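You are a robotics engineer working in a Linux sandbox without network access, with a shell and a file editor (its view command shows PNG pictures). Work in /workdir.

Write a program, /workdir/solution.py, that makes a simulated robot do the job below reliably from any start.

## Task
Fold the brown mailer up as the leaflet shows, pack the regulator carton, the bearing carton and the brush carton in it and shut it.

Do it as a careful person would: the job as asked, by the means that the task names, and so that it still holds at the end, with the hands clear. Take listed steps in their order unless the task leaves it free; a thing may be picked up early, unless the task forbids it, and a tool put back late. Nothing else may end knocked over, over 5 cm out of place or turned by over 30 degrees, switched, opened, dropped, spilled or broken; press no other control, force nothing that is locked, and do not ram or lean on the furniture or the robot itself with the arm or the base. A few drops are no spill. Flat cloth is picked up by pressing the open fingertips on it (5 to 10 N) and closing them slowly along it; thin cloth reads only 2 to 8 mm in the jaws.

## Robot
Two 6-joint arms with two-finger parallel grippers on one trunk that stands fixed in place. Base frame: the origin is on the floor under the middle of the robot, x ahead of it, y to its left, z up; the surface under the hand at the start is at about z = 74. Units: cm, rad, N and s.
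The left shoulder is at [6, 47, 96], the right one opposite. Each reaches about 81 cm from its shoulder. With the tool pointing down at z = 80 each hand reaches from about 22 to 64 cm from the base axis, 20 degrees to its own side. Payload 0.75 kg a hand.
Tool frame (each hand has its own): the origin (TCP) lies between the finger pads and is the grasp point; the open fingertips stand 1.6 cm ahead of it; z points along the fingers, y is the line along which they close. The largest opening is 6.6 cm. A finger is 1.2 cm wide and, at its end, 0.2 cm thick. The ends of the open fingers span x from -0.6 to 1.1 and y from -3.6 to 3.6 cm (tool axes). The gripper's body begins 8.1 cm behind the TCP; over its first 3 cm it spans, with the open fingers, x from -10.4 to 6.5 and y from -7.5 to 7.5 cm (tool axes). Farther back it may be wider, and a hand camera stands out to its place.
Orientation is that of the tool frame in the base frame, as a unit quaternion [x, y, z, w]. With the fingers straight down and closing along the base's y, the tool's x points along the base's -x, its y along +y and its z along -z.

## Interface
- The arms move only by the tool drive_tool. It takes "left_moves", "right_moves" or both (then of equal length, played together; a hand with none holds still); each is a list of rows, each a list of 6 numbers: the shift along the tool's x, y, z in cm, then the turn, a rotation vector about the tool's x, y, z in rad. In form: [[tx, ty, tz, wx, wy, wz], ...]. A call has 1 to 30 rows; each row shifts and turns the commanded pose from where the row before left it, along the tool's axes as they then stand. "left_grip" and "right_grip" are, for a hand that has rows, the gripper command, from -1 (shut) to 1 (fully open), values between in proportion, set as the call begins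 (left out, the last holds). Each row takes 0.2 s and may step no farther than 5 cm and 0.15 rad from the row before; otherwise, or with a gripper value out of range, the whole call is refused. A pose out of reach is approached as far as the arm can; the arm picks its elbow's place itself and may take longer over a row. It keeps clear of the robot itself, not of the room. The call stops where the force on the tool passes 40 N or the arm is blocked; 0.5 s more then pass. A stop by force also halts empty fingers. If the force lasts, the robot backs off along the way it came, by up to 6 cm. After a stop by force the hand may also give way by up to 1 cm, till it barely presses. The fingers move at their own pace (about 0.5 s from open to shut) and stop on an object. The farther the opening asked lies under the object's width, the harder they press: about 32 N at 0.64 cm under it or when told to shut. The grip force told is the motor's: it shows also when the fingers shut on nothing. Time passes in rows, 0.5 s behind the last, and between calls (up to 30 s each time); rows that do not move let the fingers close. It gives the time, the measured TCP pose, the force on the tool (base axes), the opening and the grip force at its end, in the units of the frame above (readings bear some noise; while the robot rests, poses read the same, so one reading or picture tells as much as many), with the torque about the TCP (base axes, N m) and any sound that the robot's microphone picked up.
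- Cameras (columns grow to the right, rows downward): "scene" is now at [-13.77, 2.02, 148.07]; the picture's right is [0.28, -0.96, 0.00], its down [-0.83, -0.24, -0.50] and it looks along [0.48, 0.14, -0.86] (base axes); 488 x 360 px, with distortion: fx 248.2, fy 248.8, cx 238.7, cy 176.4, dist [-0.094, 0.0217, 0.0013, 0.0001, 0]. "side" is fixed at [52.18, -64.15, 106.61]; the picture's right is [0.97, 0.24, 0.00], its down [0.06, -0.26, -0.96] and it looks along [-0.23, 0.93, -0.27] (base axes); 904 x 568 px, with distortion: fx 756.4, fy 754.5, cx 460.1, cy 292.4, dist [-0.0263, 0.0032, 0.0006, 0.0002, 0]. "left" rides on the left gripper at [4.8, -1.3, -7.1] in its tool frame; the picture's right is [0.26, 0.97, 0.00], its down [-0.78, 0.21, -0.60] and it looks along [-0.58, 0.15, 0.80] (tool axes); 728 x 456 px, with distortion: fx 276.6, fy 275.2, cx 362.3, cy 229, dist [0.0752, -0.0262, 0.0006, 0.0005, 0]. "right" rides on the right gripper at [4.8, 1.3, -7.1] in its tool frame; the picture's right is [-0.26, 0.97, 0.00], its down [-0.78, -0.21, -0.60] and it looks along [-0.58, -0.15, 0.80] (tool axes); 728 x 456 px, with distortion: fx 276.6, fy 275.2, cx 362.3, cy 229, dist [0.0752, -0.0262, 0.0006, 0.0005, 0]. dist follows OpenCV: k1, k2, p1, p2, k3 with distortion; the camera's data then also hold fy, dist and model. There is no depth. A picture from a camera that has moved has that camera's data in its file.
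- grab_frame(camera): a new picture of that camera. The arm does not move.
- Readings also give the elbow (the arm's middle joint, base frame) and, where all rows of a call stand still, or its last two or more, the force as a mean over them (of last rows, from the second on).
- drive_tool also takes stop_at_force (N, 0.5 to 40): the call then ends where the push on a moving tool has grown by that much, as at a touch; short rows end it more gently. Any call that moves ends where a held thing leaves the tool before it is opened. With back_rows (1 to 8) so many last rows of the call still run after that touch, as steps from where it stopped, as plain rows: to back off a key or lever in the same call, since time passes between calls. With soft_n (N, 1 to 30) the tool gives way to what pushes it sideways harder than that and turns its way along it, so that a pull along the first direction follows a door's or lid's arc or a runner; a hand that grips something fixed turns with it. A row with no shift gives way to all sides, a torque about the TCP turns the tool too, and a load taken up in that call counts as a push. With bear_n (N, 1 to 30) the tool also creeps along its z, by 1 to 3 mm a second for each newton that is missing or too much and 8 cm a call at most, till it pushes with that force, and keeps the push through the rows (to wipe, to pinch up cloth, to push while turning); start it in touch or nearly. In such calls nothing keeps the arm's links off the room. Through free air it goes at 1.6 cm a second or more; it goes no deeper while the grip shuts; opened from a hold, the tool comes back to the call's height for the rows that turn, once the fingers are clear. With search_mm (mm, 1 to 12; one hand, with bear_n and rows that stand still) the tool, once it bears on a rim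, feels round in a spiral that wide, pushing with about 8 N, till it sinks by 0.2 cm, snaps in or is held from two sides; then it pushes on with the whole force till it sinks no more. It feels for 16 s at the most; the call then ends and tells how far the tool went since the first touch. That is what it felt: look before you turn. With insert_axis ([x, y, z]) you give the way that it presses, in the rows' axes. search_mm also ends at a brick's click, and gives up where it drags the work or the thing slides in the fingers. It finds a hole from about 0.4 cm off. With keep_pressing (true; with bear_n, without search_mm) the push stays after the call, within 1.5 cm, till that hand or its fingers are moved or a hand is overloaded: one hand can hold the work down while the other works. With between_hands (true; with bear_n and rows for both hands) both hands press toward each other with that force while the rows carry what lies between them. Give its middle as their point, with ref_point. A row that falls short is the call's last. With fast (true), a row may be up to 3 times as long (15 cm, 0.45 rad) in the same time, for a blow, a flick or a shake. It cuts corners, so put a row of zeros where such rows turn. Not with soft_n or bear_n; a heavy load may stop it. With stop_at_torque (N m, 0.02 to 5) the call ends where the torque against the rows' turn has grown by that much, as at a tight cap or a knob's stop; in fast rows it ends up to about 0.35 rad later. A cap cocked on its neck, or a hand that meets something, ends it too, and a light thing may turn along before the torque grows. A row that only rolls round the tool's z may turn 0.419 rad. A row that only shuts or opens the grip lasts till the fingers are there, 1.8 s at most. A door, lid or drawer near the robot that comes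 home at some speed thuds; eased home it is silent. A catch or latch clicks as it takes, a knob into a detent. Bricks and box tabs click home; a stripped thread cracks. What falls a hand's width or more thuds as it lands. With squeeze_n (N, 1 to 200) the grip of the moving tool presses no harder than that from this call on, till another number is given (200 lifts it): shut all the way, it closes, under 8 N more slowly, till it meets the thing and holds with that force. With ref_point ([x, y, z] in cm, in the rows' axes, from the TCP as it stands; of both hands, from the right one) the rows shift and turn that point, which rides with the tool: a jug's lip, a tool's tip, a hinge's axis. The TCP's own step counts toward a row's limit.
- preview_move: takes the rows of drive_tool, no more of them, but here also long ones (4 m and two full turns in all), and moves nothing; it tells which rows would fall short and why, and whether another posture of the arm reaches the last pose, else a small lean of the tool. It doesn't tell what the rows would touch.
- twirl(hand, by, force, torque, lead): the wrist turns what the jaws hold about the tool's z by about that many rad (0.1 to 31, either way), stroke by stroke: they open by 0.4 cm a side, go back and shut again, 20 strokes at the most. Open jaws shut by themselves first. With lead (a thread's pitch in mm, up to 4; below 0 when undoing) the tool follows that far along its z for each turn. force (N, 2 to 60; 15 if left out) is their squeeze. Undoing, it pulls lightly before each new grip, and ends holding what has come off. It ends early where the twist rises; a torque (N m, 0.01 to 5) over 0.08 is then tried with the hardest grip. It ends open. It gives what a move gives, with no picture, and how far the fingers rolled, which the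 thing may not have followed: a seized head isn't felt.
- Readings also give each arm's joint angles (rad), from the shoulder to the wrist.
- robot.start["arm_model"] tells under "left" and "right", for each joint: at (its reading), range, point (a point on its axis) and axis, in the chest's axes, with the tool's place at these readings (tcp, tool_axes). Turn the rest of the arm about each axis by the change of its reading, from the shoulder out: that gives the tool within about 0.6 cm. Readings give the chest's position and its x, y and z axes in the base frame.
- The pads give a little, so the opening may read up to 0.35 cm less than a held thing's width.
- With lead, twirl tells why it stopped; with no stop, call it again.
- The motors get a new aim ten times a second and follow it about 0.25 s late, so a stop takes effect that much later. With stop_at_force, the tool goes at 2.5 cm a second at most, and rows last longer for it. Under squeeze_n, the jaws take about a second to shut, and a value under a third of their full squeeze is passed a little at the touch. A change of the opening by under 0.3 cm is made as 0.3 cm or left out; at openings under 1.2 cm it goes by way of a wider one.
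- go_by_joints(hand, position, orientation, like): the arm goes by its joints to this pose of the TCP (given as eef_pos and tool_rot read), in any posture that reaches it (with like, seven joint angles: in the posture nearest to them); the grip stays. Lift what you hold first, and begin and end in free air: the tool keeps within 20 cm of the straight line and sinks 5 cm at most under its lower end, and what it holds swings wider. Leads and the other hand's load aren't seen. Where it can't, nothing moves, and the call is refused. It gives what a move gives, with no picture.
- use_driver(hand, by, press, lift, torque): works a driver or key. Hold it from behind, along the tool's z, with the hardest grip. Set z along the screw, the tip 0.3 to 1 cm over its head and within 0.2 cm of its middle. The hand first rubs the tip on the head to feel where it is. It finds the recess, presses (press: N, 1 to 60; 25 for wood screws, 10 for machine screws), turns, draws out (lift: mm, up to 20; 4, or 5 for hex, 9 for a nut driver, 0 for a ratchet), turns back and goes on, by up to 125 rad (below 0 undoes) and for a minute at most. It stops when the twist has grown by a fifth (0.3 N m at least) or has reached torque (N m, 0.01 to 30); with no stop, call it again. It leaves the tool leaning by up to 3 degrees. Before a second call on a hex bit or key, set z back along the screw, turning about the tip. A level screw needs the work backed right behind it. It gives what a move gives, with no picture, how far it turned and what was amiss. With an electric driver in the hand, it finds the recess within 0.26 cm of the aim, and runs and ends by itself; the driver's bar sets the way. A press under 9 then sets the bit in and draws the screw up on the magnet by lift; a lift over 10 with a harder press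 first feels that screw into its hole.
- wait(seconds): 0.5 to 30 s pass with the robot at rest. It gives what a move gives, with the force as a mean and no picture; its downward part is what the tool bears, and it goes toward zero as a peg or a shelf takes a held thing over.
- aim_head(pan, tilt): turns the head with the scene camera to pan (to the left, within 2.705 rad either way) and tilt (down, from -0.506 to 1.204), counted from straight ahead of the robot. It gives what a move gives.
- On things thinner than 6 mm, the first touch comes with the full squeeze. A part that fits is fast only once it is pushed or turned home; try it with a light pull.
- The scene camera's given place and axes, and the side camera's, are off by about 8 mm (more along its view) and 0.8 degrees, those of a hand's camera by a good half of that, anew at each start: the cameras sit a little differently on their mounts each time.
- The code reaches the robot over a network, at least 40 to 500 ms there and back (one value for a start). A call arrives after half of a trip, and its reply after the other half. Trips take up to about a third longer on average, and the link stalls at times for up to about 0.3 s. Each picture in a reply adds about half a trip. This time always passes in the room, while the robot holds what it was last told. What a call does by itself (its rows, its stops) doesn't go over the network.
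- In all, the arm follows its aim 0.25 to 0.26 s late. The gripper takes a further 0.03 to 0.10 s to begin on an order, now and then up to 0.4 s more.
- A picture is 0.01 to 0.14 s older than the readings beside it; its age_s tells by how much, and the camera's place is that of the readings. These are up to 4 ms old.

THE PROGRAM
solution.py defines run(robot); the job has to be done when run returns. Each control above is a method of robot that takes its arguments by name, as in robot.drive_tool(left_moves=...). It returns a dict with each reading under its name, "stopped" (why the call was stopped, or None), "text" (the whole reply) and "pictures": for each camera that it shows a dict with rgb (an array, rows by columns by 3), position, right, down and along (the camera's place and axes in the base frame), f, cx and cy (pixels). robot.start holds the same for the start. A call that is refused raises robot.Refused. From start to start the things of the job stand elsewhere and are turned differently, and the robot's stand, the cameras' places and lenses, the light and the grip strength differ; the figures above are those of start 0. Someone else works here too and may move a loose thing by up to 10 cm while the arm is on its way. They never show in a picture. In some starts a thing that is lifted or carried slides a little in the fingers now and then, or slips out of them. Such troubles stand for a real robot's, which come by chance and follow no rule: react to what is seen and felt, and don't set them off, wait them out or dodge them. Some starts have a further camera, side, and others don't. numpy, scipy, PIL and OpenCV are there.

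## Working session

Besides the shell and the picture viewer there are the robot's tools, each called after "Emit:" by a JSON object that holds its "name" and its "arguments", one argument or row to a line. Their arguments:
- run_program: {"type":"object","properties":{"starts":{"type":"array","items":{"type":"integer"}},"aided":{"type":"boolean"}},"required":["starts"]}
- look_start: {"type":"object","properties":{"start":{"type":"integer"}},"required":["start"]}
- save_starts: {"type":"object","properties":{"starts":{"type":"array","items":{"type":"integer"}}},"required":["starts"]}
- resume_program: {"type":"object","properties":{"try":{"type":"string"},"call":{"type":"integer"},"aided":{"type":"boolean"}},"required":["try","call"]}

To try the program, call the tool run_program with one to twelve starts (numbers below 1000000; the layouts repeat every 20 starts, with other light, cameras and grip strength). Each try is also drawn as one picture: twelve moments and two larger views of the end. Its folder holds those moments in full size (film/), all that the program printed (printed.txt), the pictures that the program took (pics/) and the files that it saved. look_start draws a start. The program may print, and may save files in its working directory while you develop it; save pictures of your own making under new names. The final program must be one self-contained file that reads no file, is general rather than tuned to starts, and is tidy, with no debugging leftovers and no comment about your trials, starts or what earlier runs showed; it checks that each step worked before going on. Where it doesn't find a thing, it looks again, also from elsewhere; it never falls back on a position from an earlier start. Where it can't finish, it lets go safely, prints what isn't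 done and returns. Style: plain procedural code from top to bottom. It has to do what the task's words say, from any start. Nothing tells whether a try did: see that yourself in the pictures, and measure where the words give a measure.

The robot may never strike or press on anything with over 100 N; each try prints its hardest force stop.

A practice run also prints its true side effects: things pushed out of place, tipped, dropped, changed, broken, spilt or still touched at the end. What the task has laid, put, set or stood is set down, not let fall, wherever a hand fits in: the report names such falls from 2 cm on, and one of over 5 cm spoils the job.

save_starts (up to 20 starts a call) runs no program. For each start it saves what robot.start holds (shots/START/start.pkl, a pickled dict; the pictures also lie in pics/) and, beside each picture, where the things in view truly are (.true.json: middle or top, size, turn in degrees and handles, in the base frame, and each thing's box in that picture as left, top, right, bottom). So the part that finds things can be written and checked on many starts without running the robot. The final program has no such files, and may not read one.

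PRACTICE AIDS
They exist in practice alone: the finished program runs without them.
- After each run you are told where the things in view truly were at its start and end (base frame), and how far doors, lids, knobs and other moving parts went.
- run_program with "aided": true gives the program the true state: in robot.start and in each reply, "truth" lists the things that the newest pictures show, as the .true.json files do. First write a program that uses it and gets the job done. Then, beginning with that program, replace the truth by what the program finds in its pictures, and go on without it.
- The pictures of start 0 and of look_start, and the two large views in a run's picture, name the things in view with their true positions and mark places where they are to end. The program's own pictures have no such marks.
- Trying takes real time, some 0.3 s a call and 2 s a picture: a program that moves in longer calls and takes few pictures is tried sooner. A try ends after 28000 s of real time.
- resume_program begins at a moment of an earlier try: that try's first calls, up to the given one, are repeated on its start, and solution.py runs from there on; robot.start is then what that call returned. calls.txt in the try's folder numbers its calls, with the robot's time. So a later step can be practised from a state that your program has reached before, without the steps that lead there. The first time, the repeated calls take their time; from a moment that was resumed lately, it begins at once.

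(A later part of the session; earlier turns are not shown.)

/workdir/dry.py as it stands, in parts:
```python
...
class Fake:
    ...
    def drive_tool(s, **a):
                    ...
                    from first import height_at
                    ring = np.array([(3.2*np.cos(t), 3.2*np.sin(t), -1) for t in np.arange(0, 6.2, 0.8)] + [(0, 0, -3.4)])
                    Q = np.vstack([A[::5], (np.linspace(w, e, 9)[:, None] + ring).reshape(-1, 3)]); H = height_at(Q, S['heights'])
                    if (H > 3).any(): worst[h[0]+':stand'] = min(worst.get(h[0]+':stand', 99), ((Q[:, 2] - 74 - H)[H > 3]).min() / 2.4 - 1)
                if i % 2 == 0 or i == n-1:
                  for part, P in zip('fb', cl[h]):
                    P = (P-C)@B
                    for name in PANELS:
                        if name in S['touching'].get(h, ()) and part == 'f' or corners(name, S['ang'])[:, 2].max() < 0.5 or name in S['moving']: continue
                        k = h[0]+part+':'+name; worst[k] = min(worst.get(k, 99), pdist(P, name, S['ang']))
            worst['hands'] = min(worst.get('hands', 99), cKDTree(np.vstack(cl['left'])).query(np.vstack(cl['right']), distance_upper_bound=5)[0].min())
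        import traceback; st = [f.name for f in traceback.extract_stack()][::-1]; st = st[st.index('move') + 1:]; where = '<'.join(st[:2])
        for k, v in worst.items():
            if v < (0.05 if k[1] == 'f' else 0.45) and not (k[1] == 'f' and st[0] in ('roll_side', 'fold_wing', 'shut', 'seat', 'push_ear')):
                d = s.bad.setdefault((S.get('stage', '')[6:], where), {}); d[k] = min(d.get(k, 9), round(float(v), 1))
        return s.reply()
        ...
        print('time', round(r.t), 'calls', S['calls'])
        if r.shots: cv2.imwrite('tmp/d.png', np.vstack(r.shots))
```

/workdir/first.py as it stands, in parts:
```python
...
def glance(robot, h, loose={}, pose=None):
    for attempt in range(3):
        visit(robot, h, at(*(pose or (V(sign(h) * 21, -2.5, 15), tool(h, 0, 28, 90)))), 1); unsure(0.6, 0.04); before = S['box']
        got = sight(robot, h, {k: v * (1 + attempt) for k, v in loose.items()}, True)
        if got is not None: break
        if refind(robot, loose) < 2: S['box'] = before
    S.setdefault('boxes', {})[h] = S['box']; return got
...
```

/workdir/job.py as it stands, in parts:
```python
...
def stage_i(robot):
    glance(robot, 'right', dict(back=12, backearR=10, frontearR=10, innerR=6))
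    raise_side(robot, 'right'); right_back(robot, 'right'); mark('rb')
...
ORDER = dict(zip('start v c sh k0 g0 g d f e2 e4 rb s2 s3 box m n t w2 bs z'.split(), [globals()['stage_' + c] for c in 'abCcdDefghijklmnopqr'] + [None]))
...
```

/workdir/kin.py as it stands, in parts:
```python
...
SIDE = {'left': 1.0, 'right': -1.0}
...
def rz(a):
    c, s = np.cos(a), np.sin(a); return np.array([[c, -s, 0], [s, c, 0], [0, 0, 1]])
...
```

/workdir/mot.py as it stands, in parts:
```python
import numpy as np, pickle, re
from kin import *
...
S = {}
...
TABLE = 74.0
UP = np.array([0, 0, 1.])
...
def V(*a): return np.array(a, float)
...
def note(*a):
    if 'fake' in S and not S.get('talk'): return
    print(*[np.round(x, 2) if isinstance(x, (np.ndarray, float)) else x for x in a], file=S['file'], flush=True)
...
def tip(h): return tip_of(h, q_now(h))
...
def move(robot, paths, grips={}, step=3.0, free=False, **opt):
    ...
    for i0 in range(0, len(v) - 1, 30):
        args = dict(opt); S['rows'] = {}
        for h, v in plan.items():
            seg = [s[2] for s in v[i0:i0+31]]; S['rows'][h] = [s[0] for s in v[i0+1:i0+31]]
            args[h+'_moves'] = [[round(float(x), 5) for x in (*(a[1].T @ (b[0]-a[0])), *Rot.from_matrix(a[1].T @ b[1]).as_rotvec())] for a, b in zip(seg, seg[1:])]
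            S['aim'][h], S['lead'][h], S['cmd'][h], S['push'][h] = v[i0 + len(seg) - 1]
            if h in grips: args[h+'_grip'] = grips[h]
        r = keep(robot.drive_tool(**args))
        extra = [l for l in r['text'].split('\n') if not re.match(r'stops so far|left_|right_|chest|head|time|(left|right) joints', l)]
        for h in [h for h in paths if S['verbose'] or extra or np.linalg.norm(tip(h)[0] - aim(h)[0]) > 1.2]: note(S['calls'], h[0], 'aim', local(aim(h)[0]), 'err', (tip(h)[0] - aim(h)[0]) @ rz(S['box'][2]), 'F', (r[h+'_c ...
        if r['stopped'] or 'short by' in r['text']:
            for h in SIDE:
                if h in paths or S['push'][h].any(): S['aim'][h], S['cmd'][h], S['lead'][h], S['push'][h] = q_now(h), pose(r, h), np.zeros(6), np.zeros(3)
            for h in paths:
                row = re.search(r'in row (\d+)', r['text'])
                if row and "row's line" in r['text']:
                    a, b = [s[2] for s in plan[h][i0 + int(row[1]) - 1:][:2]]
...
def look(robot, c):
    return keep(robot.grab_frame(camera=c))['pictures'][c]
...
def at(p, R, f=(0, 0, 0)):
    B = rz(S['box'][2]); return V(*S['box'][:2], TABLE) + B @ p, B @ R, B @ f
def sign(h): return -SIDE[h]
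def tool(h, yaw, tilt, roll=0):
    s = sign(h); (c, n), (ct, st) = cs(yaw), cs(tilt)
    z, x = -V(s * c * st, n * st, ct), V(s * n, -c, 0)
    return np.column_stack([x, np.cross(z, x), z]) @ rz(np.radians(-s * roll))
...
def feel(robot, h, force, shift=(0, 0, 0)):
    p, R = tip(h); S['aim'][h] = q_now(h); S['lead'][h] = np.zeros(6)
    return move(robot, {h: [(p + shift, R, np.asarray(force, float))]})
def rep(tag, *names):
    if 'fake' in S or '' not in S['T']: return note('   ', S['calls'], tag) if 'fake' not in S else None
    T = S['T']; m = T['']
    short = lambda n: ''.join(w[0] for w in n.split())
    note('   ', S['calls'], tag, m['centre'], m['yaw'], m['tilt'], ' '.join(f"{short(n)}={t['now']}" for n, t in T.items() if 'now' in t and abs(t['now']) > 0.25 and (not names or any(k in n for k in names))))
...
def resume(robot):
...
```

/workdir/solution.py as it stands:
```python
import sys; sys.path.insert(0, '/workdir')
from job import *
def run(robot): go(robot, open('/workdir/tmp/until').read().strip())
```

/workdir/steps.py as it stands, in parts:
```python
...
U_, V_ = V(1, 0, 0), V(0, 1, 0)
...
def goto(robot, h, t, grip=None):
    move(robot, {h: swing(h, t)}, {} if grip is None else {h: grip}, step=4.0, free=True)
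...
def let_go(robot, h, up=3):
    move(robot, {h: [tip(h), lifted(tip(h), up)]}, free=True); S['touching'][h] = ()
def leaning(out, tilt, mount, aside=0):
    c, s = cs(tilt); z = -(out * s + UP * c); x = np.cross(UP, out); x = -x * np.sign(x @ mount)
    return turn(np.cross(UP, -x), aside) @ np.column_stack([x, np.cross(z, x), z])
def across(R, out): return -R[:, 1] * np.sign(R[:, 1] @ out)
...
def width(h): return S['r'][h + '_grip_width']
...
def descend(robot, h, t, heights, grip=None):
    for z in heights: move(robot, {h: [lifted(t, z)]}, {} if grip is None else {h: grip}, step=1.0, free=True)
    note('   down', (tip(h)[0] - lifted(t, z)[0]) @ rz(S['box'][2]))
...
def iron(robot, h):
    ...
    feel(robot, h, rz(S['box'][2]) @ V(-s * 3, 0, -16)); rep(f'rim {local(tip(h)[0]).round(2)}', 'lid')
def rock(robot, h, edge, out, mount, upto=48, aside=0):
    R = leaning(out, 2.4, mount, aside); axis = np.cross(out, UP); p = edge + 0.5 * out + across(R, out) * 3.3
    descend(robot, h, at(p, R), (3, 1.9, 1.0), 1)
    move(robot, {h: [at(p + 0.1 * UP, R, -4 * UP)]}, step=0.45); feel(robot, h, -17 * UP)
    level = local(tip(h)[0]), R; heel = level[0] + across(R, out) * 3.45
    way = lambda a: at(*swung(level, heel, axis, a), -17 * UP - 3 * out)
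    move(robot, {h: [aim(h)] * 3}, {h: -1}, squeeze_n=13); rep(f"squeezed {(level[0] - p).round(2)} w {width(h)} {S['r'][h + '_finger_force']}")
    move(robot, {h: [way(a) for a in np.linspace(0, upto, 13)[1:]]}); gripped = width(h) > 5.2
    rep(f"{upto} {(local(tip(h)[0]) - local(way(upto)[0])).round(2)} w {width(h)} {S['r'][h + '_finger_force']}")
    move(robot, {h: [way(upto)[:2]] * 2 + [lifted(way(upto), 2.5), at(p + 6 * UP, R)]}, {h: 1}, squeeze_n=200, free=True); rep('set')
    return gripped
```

View /workdir/runs/061_start2/film.png

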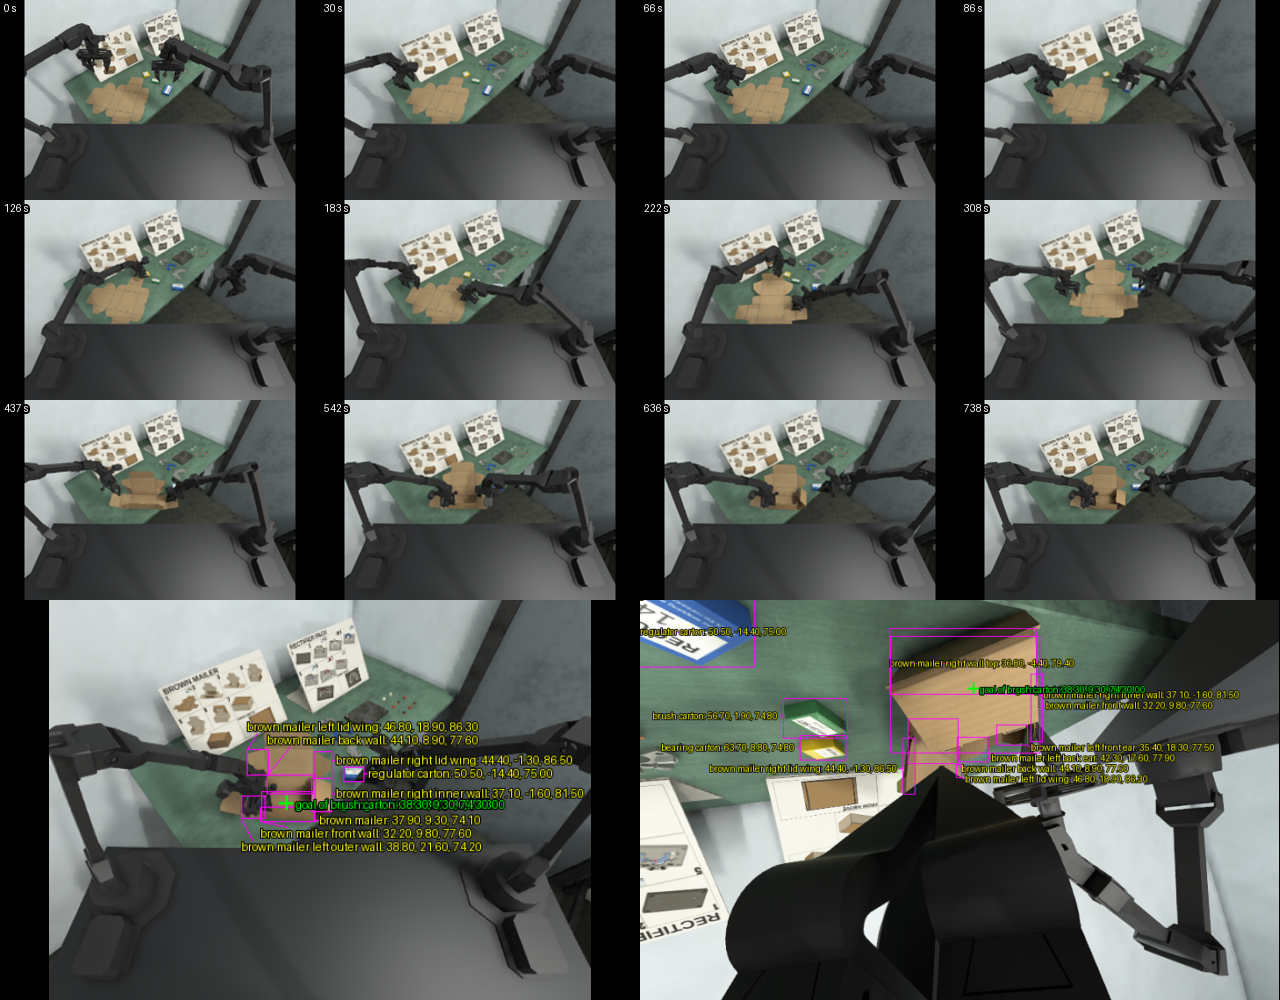

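```bash
cd /workdir; cat > redry.py <<'E'
import sys, pickle, os, cv2, numpy as np
import dry, job
from job import *
run, first, last = sys.argv[1:4]; import glob; d = sorted(glob.glob(f'runs/{run}*'))[-1]
r = dry.Fake(int(d.split('start')[1]) % 20); S.update(pickle.load(open(f'{d}/mark_{first}.pkl', 'rb'))); S['fake'] = r; r.want = sys.argv[4:]; S['talk'] = os.environ.get('TALK'); S['file'] = None; S['pics'] = {}
r.w = {h: width(h) for h in SIDE}; r.cartons = dict(S.get('cartons', {})); r.margin = float(os.environ.get('M', 1.5)); r.all = True
keys = list(ORDER)
try:
    for k in keys[keys.index(first):keys.index(last)]: ORDER[k](r)
finally:
    for k, v in r.bad.items(): print('  ', *k, ' '.join(f'{a}={b}' for a, b in v.items()))
    if r.shots: cv2.imwrite('tmp/d.png', np.vstack(r.shots))
E
python - <<'E'
s=open('/workdir/dry.py').read()
s=s.replace("if v < (0.05 if k[1] == 'f' else 0.45) and","if v < (0.05 if k[1] == 'f' and not hasattr(s, 'all') else getattr(s, 'margin', 0.45)) and")
s=s.replace("or name in S['moving']: continue","or name in S['moving'] and part == 'f': continue")
open('/workdir/dry.py','w').write(s)
E
python redry.py 061_start2 e4 s2 i0 i1; grep -n "" runs/061_start2/calls.txt | sed -n 258,268p | cut -c1-200; ls runs/061_start2/film
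```

```text
   snap s0 {'lf:front': -0.1, 'lf:frontearL': 0.8}
   snap i0 {'lf:front': -0.1, 'lf:frontearL': 0.8}
   snap i1 {'lf:front': -0.1, 'lf:frontearL': 0.8, 'rf:frontearR': 0.5, 'rf:outerR': 0.1, 'rf:topR': -0.0, 'rf:innerR': -0.0, 'rb:wingR': 0.9}
   snap r0 {'lf:front': -0.1, 'lf:frontearL': 0.8, 'rf:innerR': -0.1}
   snap r1 {'lf:front': -0.1, 'lf:frontearL': 0.8, 'rf:outerR': 0.9, 'rf:innerR': 0.6}
   snap r4 {'lf:front': -0.1, 'lf:frontearL': 0.8, 'rf:front': 0.9, 'rf:frontearR': -0.1, 'rf:backearR': 0.9, 'rf:outerR': -0.1, 'rf:topR': -0.1, 'rf:innerR': -0.1}
   e4 right_back<stage_i rb:wingR=0.9
   rb iron<lock_side rb:topR=1.3 rb:innerR=-0.1 r:table=1.0 rf:frontearR=0.4 rb:wingR=0.9
258:258 557.7 s drive_tool
259:259 560.2 s drive_tool
260:260 563.9 s drive_tool
261:261 567.1 s drive_tool
262:262 569.2 s drive_tool
263:263 572.1 s drive_tool
264:264 576.0 s drive_tool
265:265 577.5 s drive_tool
266:266 579.0 s drive_tool
267:267 580.3 s drive_tool
268:268 581.4 s drive_tool
00_0s.png
01_30s.png
02_66s.png
03_86s.png
04_126s.png
05_183s.png
06_222s.png
07_308s.png
08_437s.png
09_542s.png
10_636s.png
11_738s.png
```

View /workdir/tmp/d.png

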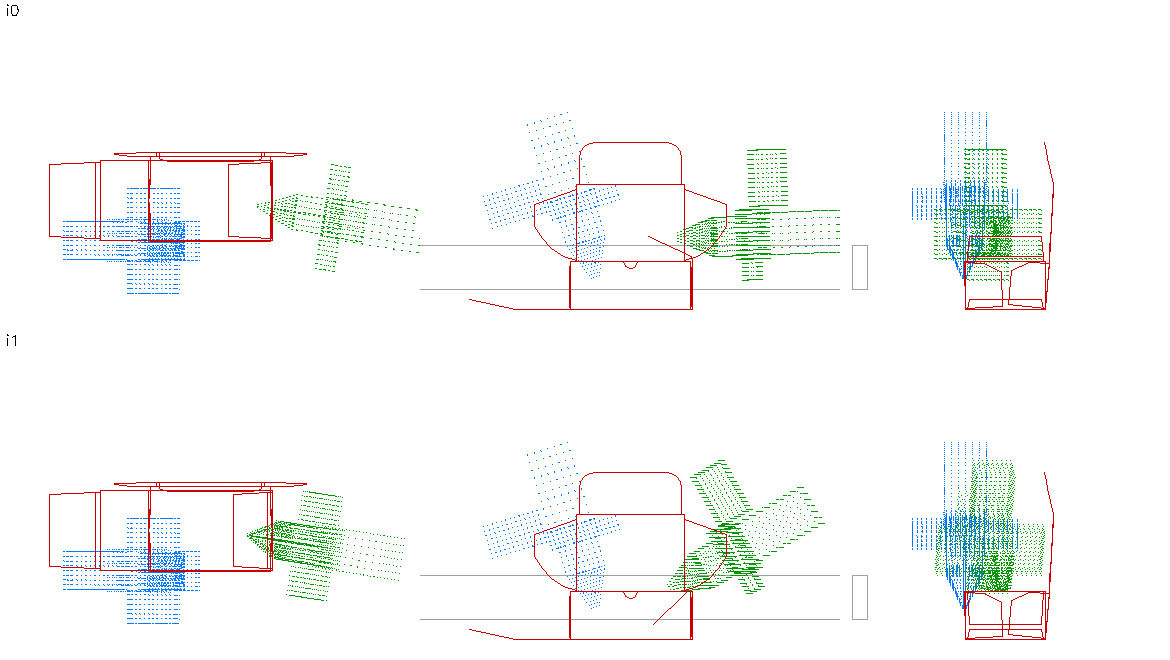

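```bash
cd /workdir; python - <<'E'
s=open('mot.py').read()
s=s.replace("        extra = [l for l","        for c in S.get('watch', ()):\n            cv2.imwrite(f\"w_{S['calls']:03d}_{c}.jpg\", look(robot, c)['rgb'][..., ::-1]); rep('watch')\n        extra = [l for l",1)
s=s.replace("import numpy as np, pickle, re","import numpy as np, pickle, re, cv2")
open('mot.py','w').write(s)
s=open('steps.py').read()
s=s.replace("def rock(robot, h, edge, out, mount, upto=48, aside=0):\n    R = leaning(out, 2.4, mount, aside)","def rock(robot, h, edge, out, mount, upto=48, aside=0, tilt=2.4):\n    R = leaning(out, tilt, mount, aside)")
open('steps.py','w').write(s)
E
cat > trial.py <<'E'
from job import *
def probe(robot, h, edge, out, mount, aside=0):
    pose = lambda a: (lambda R: (edge + 0.7 * out + across(R, out) * 3.3, R))(leaning(out, a, mount, aside))
    descend(robot, h, at(*pose(8)), (3, 1.9, 1.2), 1)
    move(robot, {h: [at(pose(8)[0] + 0.5 * UP, pose(8)[1], -4 * UP)]}, step=0.45); feel(robot, h, -12 * UP)
    for a in (9, 7, 5, 3.5, 2, 0.5, -1, -3, -5, -1, 2, 5, 9):
        R = at(*pose(a))[1]; p = at(*pose(a))[0]; p[2] = tip(h)[0][2]
        move(robot, {h: [(p, R, -12 * UP)] * 2}); t = tip(h); Rl = rz(S['box'][2]).T @ t[1]
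        note('probe', a, 'tilt', float(np.degrees(np.arcsin(across(Rl, out)[2]))), 'z', round(t[0][2] - TABLE, 3), 'M', float(np.cross(out, UP) @ (S['r'][h + '_moment'] @ rz(S['box'][2]))), 'F', S['r'][h + '_contact_force'])
    let_go(robot, h, 5)
def run(robot):
    now = resume(robot)
    try:
        if now == 'g0':
            h = 'left'; edge, out, mount = V(-3, -12.55, 0), -V_, -U_
            for k, tilt in enumerate((0.8, 4.0, 5.5)):
                glance(robot, h, {'back': 6, 'lid': 4, 'tuck': 10, 'front': 12}, (V(sign(h) * 20, -4, 15), tool(h, 0, 24, 90)))
                goto(robot, h, at(edge - 3 * out + 7 * UP, leaning(out, 0, mount)), 1)
                if k == 0: probe(robot, h, edge, out, mount)
                note('tilt', tilt)
                if rock(robot, h, edge, out, mount, 48, 0, tilt): break
            edge, out, mount = V(-23.18, -1.2, 0), -U_, V_
            glance(robot, h, {'back': 6, 'lid': 4, 'tuck': 10, 'front': 12}, (V(sign(h) * 20, -4, 15), tool(h, 0, 24, 90))); goto(robot, h, at(edge - 3 * out + 7 * UP, leaning(out, 0, mount)), 1); probe(robot, h, edge, out, mount)
        else:
            S['watch'] = ('scene',); stage_i(robot); iron(robot, 'right')
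    except Exception as e:
        import traceback; note('FAILED', traceback.format_exc())
E
printf 'import sys; sys.path.insert(0, "/workdir")\nfrom trial import run\n' > solution.py; python -c "import trial"
```

```text
(no output)
```

Emit:
{"name": "resume_program", "arguments": {
  "try": "runs/061_start4",
  "call": 110,
  "aided": true
}}

```text
start 4: the program crashed; ended at 263 s after 0 calls; force stops 0; side effects: none; picture: runs/062_start4/film.png
truly, at the start (base frame, cm): brown mailer middle [34.0, 11.1, 74.1], turned -37.0 degrees; regulator carton middle [57.8, -4.1, 75.0], turned 32.0 degrees; brown mailer inside top [34.3, 11.4, 74.3], turned -37.0 degrees; bearing carton middle [66.3, 16.4, 74.8], turned 69.0 degrees; brush carton middle [62.5, 7.0, 74.8], turned 99.0 degrees; brown mailer right front ear middle [37.5, -2.7, 74.1], turned to -0.0 degrees (shut 90.0, open 0.0); brown mailer front wall middle [28.6, 3.8, 74.1], turned to -0.0 degrees (shut 90.0, open 0.0); brown mailer right outer wall middle [43.9, 3.7, 74.1], turned to -0.0 degrees (shut 90.0, open 0.0); brown mailer right wall top middle [46.9, 1.4, 74.1], turned to 0.0 degrees (shut 90.0, open 0.0); brown mailer right inner wall middle [49.9, -0.8, 74.1], turned to 0.0 degrees (shut 90.0, open 0.0); brown mailer back wall middle [39.5, 18.4, 74.1], turned to -0.0 degrees (shut 90.0, open 0.0); brown mailer left back ear middle [30.5, 24.8, 74.1], turned to 0.0 degrees (shut 90.0, open 0.0); brown mailer lid middle [44.8, 25.5, 74.1], turned to -0.0 degrees (shut 90.0, open 0.0); brown mailer left lid wing middle [36.6, 31.6, 74.1], turned to 0.0 degrees (shut 90.0, open 0.0); brown mailer left outer wall middle [24.2, 18.4, 74.1], turned to -0.0 degrees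 (shut 90.0, open 0.0); brown mailer right back ear middle [48.2, 11.7, 74.1], turned to 0.0 degrees (shut 90.0, open 0.0)
truly, at the end (base frame, cm): brown mailer middle [39.5, 8.1, 74.1], turned -90.0 degrees; regulator carton middle [56.4, -7.2, 75.0], turned 67.0 degrees; brown mailer inside top [39.9, 8.1, 74.3], turned -90.0 degrees; bearing carton middle [66.3, 16.4, 74.8], turned 69.0 degrees; brush carton middle [62.5, 7.0, 74.8], turned 99.0 degrees; brown mailer right inner wall middle [39.3, -11.7, 74.3], turned to 0.1 degrees (shut 90.0, open 0.0); brown mailer left lid wing middle [52.5, 18.2, 84.1], turned to 0.1 degrees (shut 90.0, open 0.0); brown mailer right wall top middle [39.3, -8.0, 74.2], turned to 1.1 degrees (shut 90.0, open 0.0); brown mailer right lid wing middle [52.2, -2.3, 84.2], turned to 3.5 degrees (shut 90.0, open 0.0); brown mailer right outer wall middle [39.4, -4.2, 74.2], turned to 0.4 degrees (shut 90.0, open 0.0); brown mailer right back ear middle [47.0, -3.0, 76.8], turned to 0.2 degrees (shut 90.0, open 0.0); brown mailer tuck flap middle [56.9, 7.9, 91.4], turned to 12.9 degrees (shut 90.0, open 0.0); brown mailer lid middle [52.5, 8.0, 84.1], turned to 0.9 degrees (shut 90.0, open 0.0); brown mailer right front ear middle [30.4, -2.8, 74.2], turned to 0.7 degrees (shut 90.0, open 0.0); brown mailer left back ear middle [47.2, 19.0, 76.8], turned to -0.0 degrees (shut 90.0, open 0.0); brown mailer left outer wall middle [39.6, 20.4, 74.2], turned to 0.0 degrees (shut 90.0, open 0.0)
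truly, parts that move: brown mailer right front ear turns from 90 (shut) to 0 (open) degrees: -0 at the start, -0 to 0.8 on the way, 0.7 at the end; brown mailer front wall turns from 90 (shut) to 0 (open) degrees: -0 at the start, -0 to 1.5 on the way, 1.2 at the end; brown mailer right outer wall turns from 90 (shut) to 0 (open) degrees: -0 at the start, -1.7 to 1 on the way, 0.4 at the end; brown mailer right wall top turns from 90 (shut) to 0 (open) degrees: 0 at the start, 0 to 1.3 on the way, 1.1 at the end; brown mailer right inner wall turns from 90 (shut) to 0 (open) degrees: 0 at the start, 0 to 0.1 on the way, 0.1 at the end; brown mailer back wall turns from 90 (shut) to 0 (open) degrees: -0 at the start, -0.1 to 118.8 on the way, 54 at the end; brown mailer left back ear turns from 90 (shut) to 0 (open) degrees: 0 at the start, 0 to 0 on the way, -0 at the end; brown mailer lid turns from 90 (shut) to 0 (open) degrees: -0 at the start, -0.1 to 11 on the way, 0.9 at the end
Traceback (most recent call last):
  File "/workdir/trial.py", line 12, in run
    now = resume(robot)
  File "/workdir/mot.py", line 140, in resume
    raise ValueError('no mark')
ValueError: no mark
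```

Emit:
{"name": "resume_program", "arguments": {
  "try": "runs/061_start2",
  "call": 246,
  "aided": true
}}

```text
start 2: the program ran to its end; ended at 591 s after 45 calls; force stops 0; side effects: mailer front is still touched; picture: runs/063_start2/film.png
truly, at the start (base frame, cm): brown mailer middle [38.8, 20.9, 74.1], turned -12.0 degrees; regulator carton middle [47.6, -6.7, 75.0], turned 156.0 degrees; brown mailer inside top [38.9, 21.3, 74.3], turned -12.0 degrees; bearing carton middle [64.0, 9.5, 74.8], turned 22.0 degrees; brush carton middle [56.7, 1.9, 74.8], turned -107.0 degrees; brown mailer front wall middle [36.9, 12.0, 74.1], turned to 0.0 degrees (shut 90.0, open 0.0); brown mailer right front ear middle [47.8, 9.9, 74.1], turned to -0.0 degrees (shut 90.0, open 0.0); brown mailer back wall middle [40.6, 29.8, 74.1], turned to -0.0 degrees (shut 90.0, open 0.0); brown mailer left back ear middle [29.8, 31.9, 74.1], turned to 0.0 degrees (shut 90.0, open 0.0); brown mailer left front ear middle [26.2, 14.3, 74.1], turned to -0.0 degrees (shut 90.0, open 0.0); brown mailer left outer wall middle [26.7, 23.4, 74.1], turned to -0.0 degrees (shut 90.0, open 0.0); brown mailer lid middle [42.4, 38.6, 74.1], turned to -0.0 degrees (shut 90.0, open 0.0); brown mailer left lid wing middle [32.4, 40.6, 74.1], turned to 0.0 degrees (shut 90.0, open 0.0); brown mailer left wall top middle [23.0, 24.1, 74.1], turned to 0.0 degrees (shut 90.0, open 0.0); brown mailer right back ear middle [51.4, 27.5, 74.1], turned to 0.0 degrees (shut 90.0, open 0.0); brown mailer left inner wall middle [19.4, 24.9, 74.1], turned to 0.0 degrees (shut 90.0, open 0.0)
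truly, at the end (base frame, cm): brown mailer middle [39.0, 10.5, 74.2], turned -88.0 degrees; regulator carton middle [50.5, -14.4, 75.0], turned -93.0 degrees; brown mailer inside top [39.4, 10.5, 74.3], turned -88.0 degrees; bearing carton middle [63.7, 8.8, 74.8], turned 64.0 degrees; brush carton middle [56.7, 1.9, 74.8], turned -107.0 degrees; brown mailer left front ear middle [35.5, 19.1, 77.4], turned to 84.0 degrees (shut 90.0, open 0.0); brown mailer front wall middle [33.4, 10.3, 77.6], turned to 90.3 degrees (shut 90.0, open 0.0); brown mailer left back ear middle [42.6, 19.2, 77.9], turned to 88.2 degrees (shut 90.0, open 0.0); brown mailer left outer wall middle [38.5, 22.8, 74.2], turned to 0.3 degrees (shut 90.0, open 0.0); brown mailer right inner wall middle [39.5, -1.2, 83.0], turned to 34.2 degrees (shut 90.0, open 0.0); brown mailer left wall top middle [38.4, 26.6, 74.2], turned to -1.0 degrees (shut 90.0, open 0.0); brown mailer back wall middle [45.4, 10.8, 77.5], turned to 77.5 degrees (shut 90.0, open 0.0); brown mailer right wall top middle [39.5, -2.9, 79.7], turned to 36.5 degrees (shut 90.0, open 0.0); brown mailer right front ear middle [36.2, 1.8, 77.4], turned to 86.7 degrees (shut 90.0, open 0.0); brown mailer left lid wing middle [46.9, 21.1, 86.2], turned to -0.6 degrees (shut 90.0, open 0.0); brown mailer left inner wall middle [38.2, 30.2, 75.0], turned to 14.9 degrees (shut 90.0, open 0.0)
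truly, parts that move: brown mailer front wall turns from 90 (shut) to 0 (open) degrees: 0 at the start, 0 to 147.2 on the way, 90.3 at the end; brown mailer right front ear turns from 90 (shut) to 0 (open) degrees: -0 at the start, -21.4 to 165 on the way, 86.7 at the end; brown mailer back wall turns from 90 (shut) to 0 (open) degrees: -0 at the start, -0 to 156.5 on the way, 77.5 at the end; brown mailer left back ear turns from 90 (shut) to 0 (open) degrees: 0 at the start, -53.9 to 172 on the way, 88.2 at the end; brown mailer left front ear turns from 90 (shut) to 0 (open) degrees: -0 at the start, -21.4 to 163.5 on the way, 84 at the end; brown mailer left outer wall turns from 90 (shut) to 0 (open) degrees: -0 at the start, -0.1 to 0.5 on the way, 0.3 at the end; brown mailer lid turns from 90 (shut) to 0 (open) degrees: -0 at the start, -0.7 to 10.8 on the way, 1.5 at the end; brown mailer left lid wing turns from 90 (shut) to 0 (open) degrees: 0 at the start, -3.6 to 1.1 on the way, -0.6 at the end
```

```bash
cd /workdir; ls -d runs/06*; python lg.py 062 | cut -c1-170; python lg.py 063 | cut -c1-150
```

```text
runs/060_start19
runs/060_start8
runs/061_start2
runs/061_start4
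runs/062_start4
runs/063_start2
resumed /workdir/runs/061_start2/mark_e4.pkl
 248 watch @38.4,10.0,74.2 -92/0 fw=90 rfe=85 bw=66 lbe=88 lfe=84 rbe=82 liw=15 tf=11 rlw=4 riw=12
 view 35 right n142/1.0 wrong=0.3 back=66.7 innerR=14.4 [38.55 10.11 -91.53] err [0.15 0.11 0.47]
 251 watch 
 253 watch 
 255 watch 
 257 watch @38.6,10.1,74.2 -90/0 rwt=10 riw=60
 257 scooped 
 259 watch riw=67
 259 astride 
 261 watch @38.5,10.1,74.2 -91/0 row=3 riw=74
 261 pinch 0.22 [16.4 -1.4 4.2] 
 263 watch rfe=89 rbe=88 row=86 rwt=-3 riw=8
 263 90 
 265 watch rfe=86 rbe=82 row=45 rwt=2 riw=42
 267 watch @38.4,10.0,74.2 -92/0 row=40 riw=33
 267 free 
 269 watch 
 271 watch 
 273 watch bw=91 l=3
 273 pushed 
 275 watch 
 275 free 
 277 watch rbe=87
MARK rb 277 t 573.3 bent 0
 279 watch 
 281 watch @39.0,10.5,74.2 -88/0 rlw=8 row=81 rwt=6 riw=55
 281 first [6.9 -0.3 10.7] [3. -2. 4.] 
 283 watch rfe=90 rbe=90 row=90 rwt=10 riw=69
 283 iron 6 [6.1 -1.2 9.1] [4. -2. 5.] 
 285 watch bw=77 rbe=93 rwt=63 riw=35
 285 iron 29 [5.7 -1.1 8.6] [3. 1. 30.] 
 287 watch rwt=68 riw=42
 287 iron 27 [5.4 -1.2 7.9] [1. 0. 25.] 
 289 watch 
 289 iron 24 [5.4 -1.2 7.4] [1. -2. 23.] 
 291 watch rfe=87 rwt=36 riw=34
 291 free 
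Traceback (most recent call last):
  File "/workdir/lg.py", line 2, in <module>
    d=sorted(glob.glob('runs/'+sys.argv[1]+'*'))[-1]; L=open(d+'/log.txt').read().split('\n')
                                                        ~~~~^^^^^^^^^^^^^^
FileNotFoundError: [Errno 2] No such file or directory: 'runs/062_start4/log.txt'
```

```bash
cd /workdir && ls && wc -l *.py
```

```text
__pycache__
dev.py
dry.py
first.py
geo.py
job.py
kin.py
lg.py
matplotlib_free.py
mot.py
mot0.py
pack.py
pics
plan.py
redry.py
runs
shots
show.py
solution.py
start0
steps.py
tmp
tools_mont.py
trial.py
views.py
vis.py
vis0.py
    23 dev.py
   117 dry.py
   161 first.py
    25 geo.py
    72 job.py
    48 kin.py
    18 lg.py
     5 matplotlib_free.py
   140 mot.py
    39 mot0.py
   187 pack.py
    73 plan.py
    12 redry.py
    11 show.py
     2 solution.py
   236 steps.py
    11 tools_mont.py
    27 trial.py
     5 views.py
   183 vis.py
    56 vis0.py
  1451 total
```

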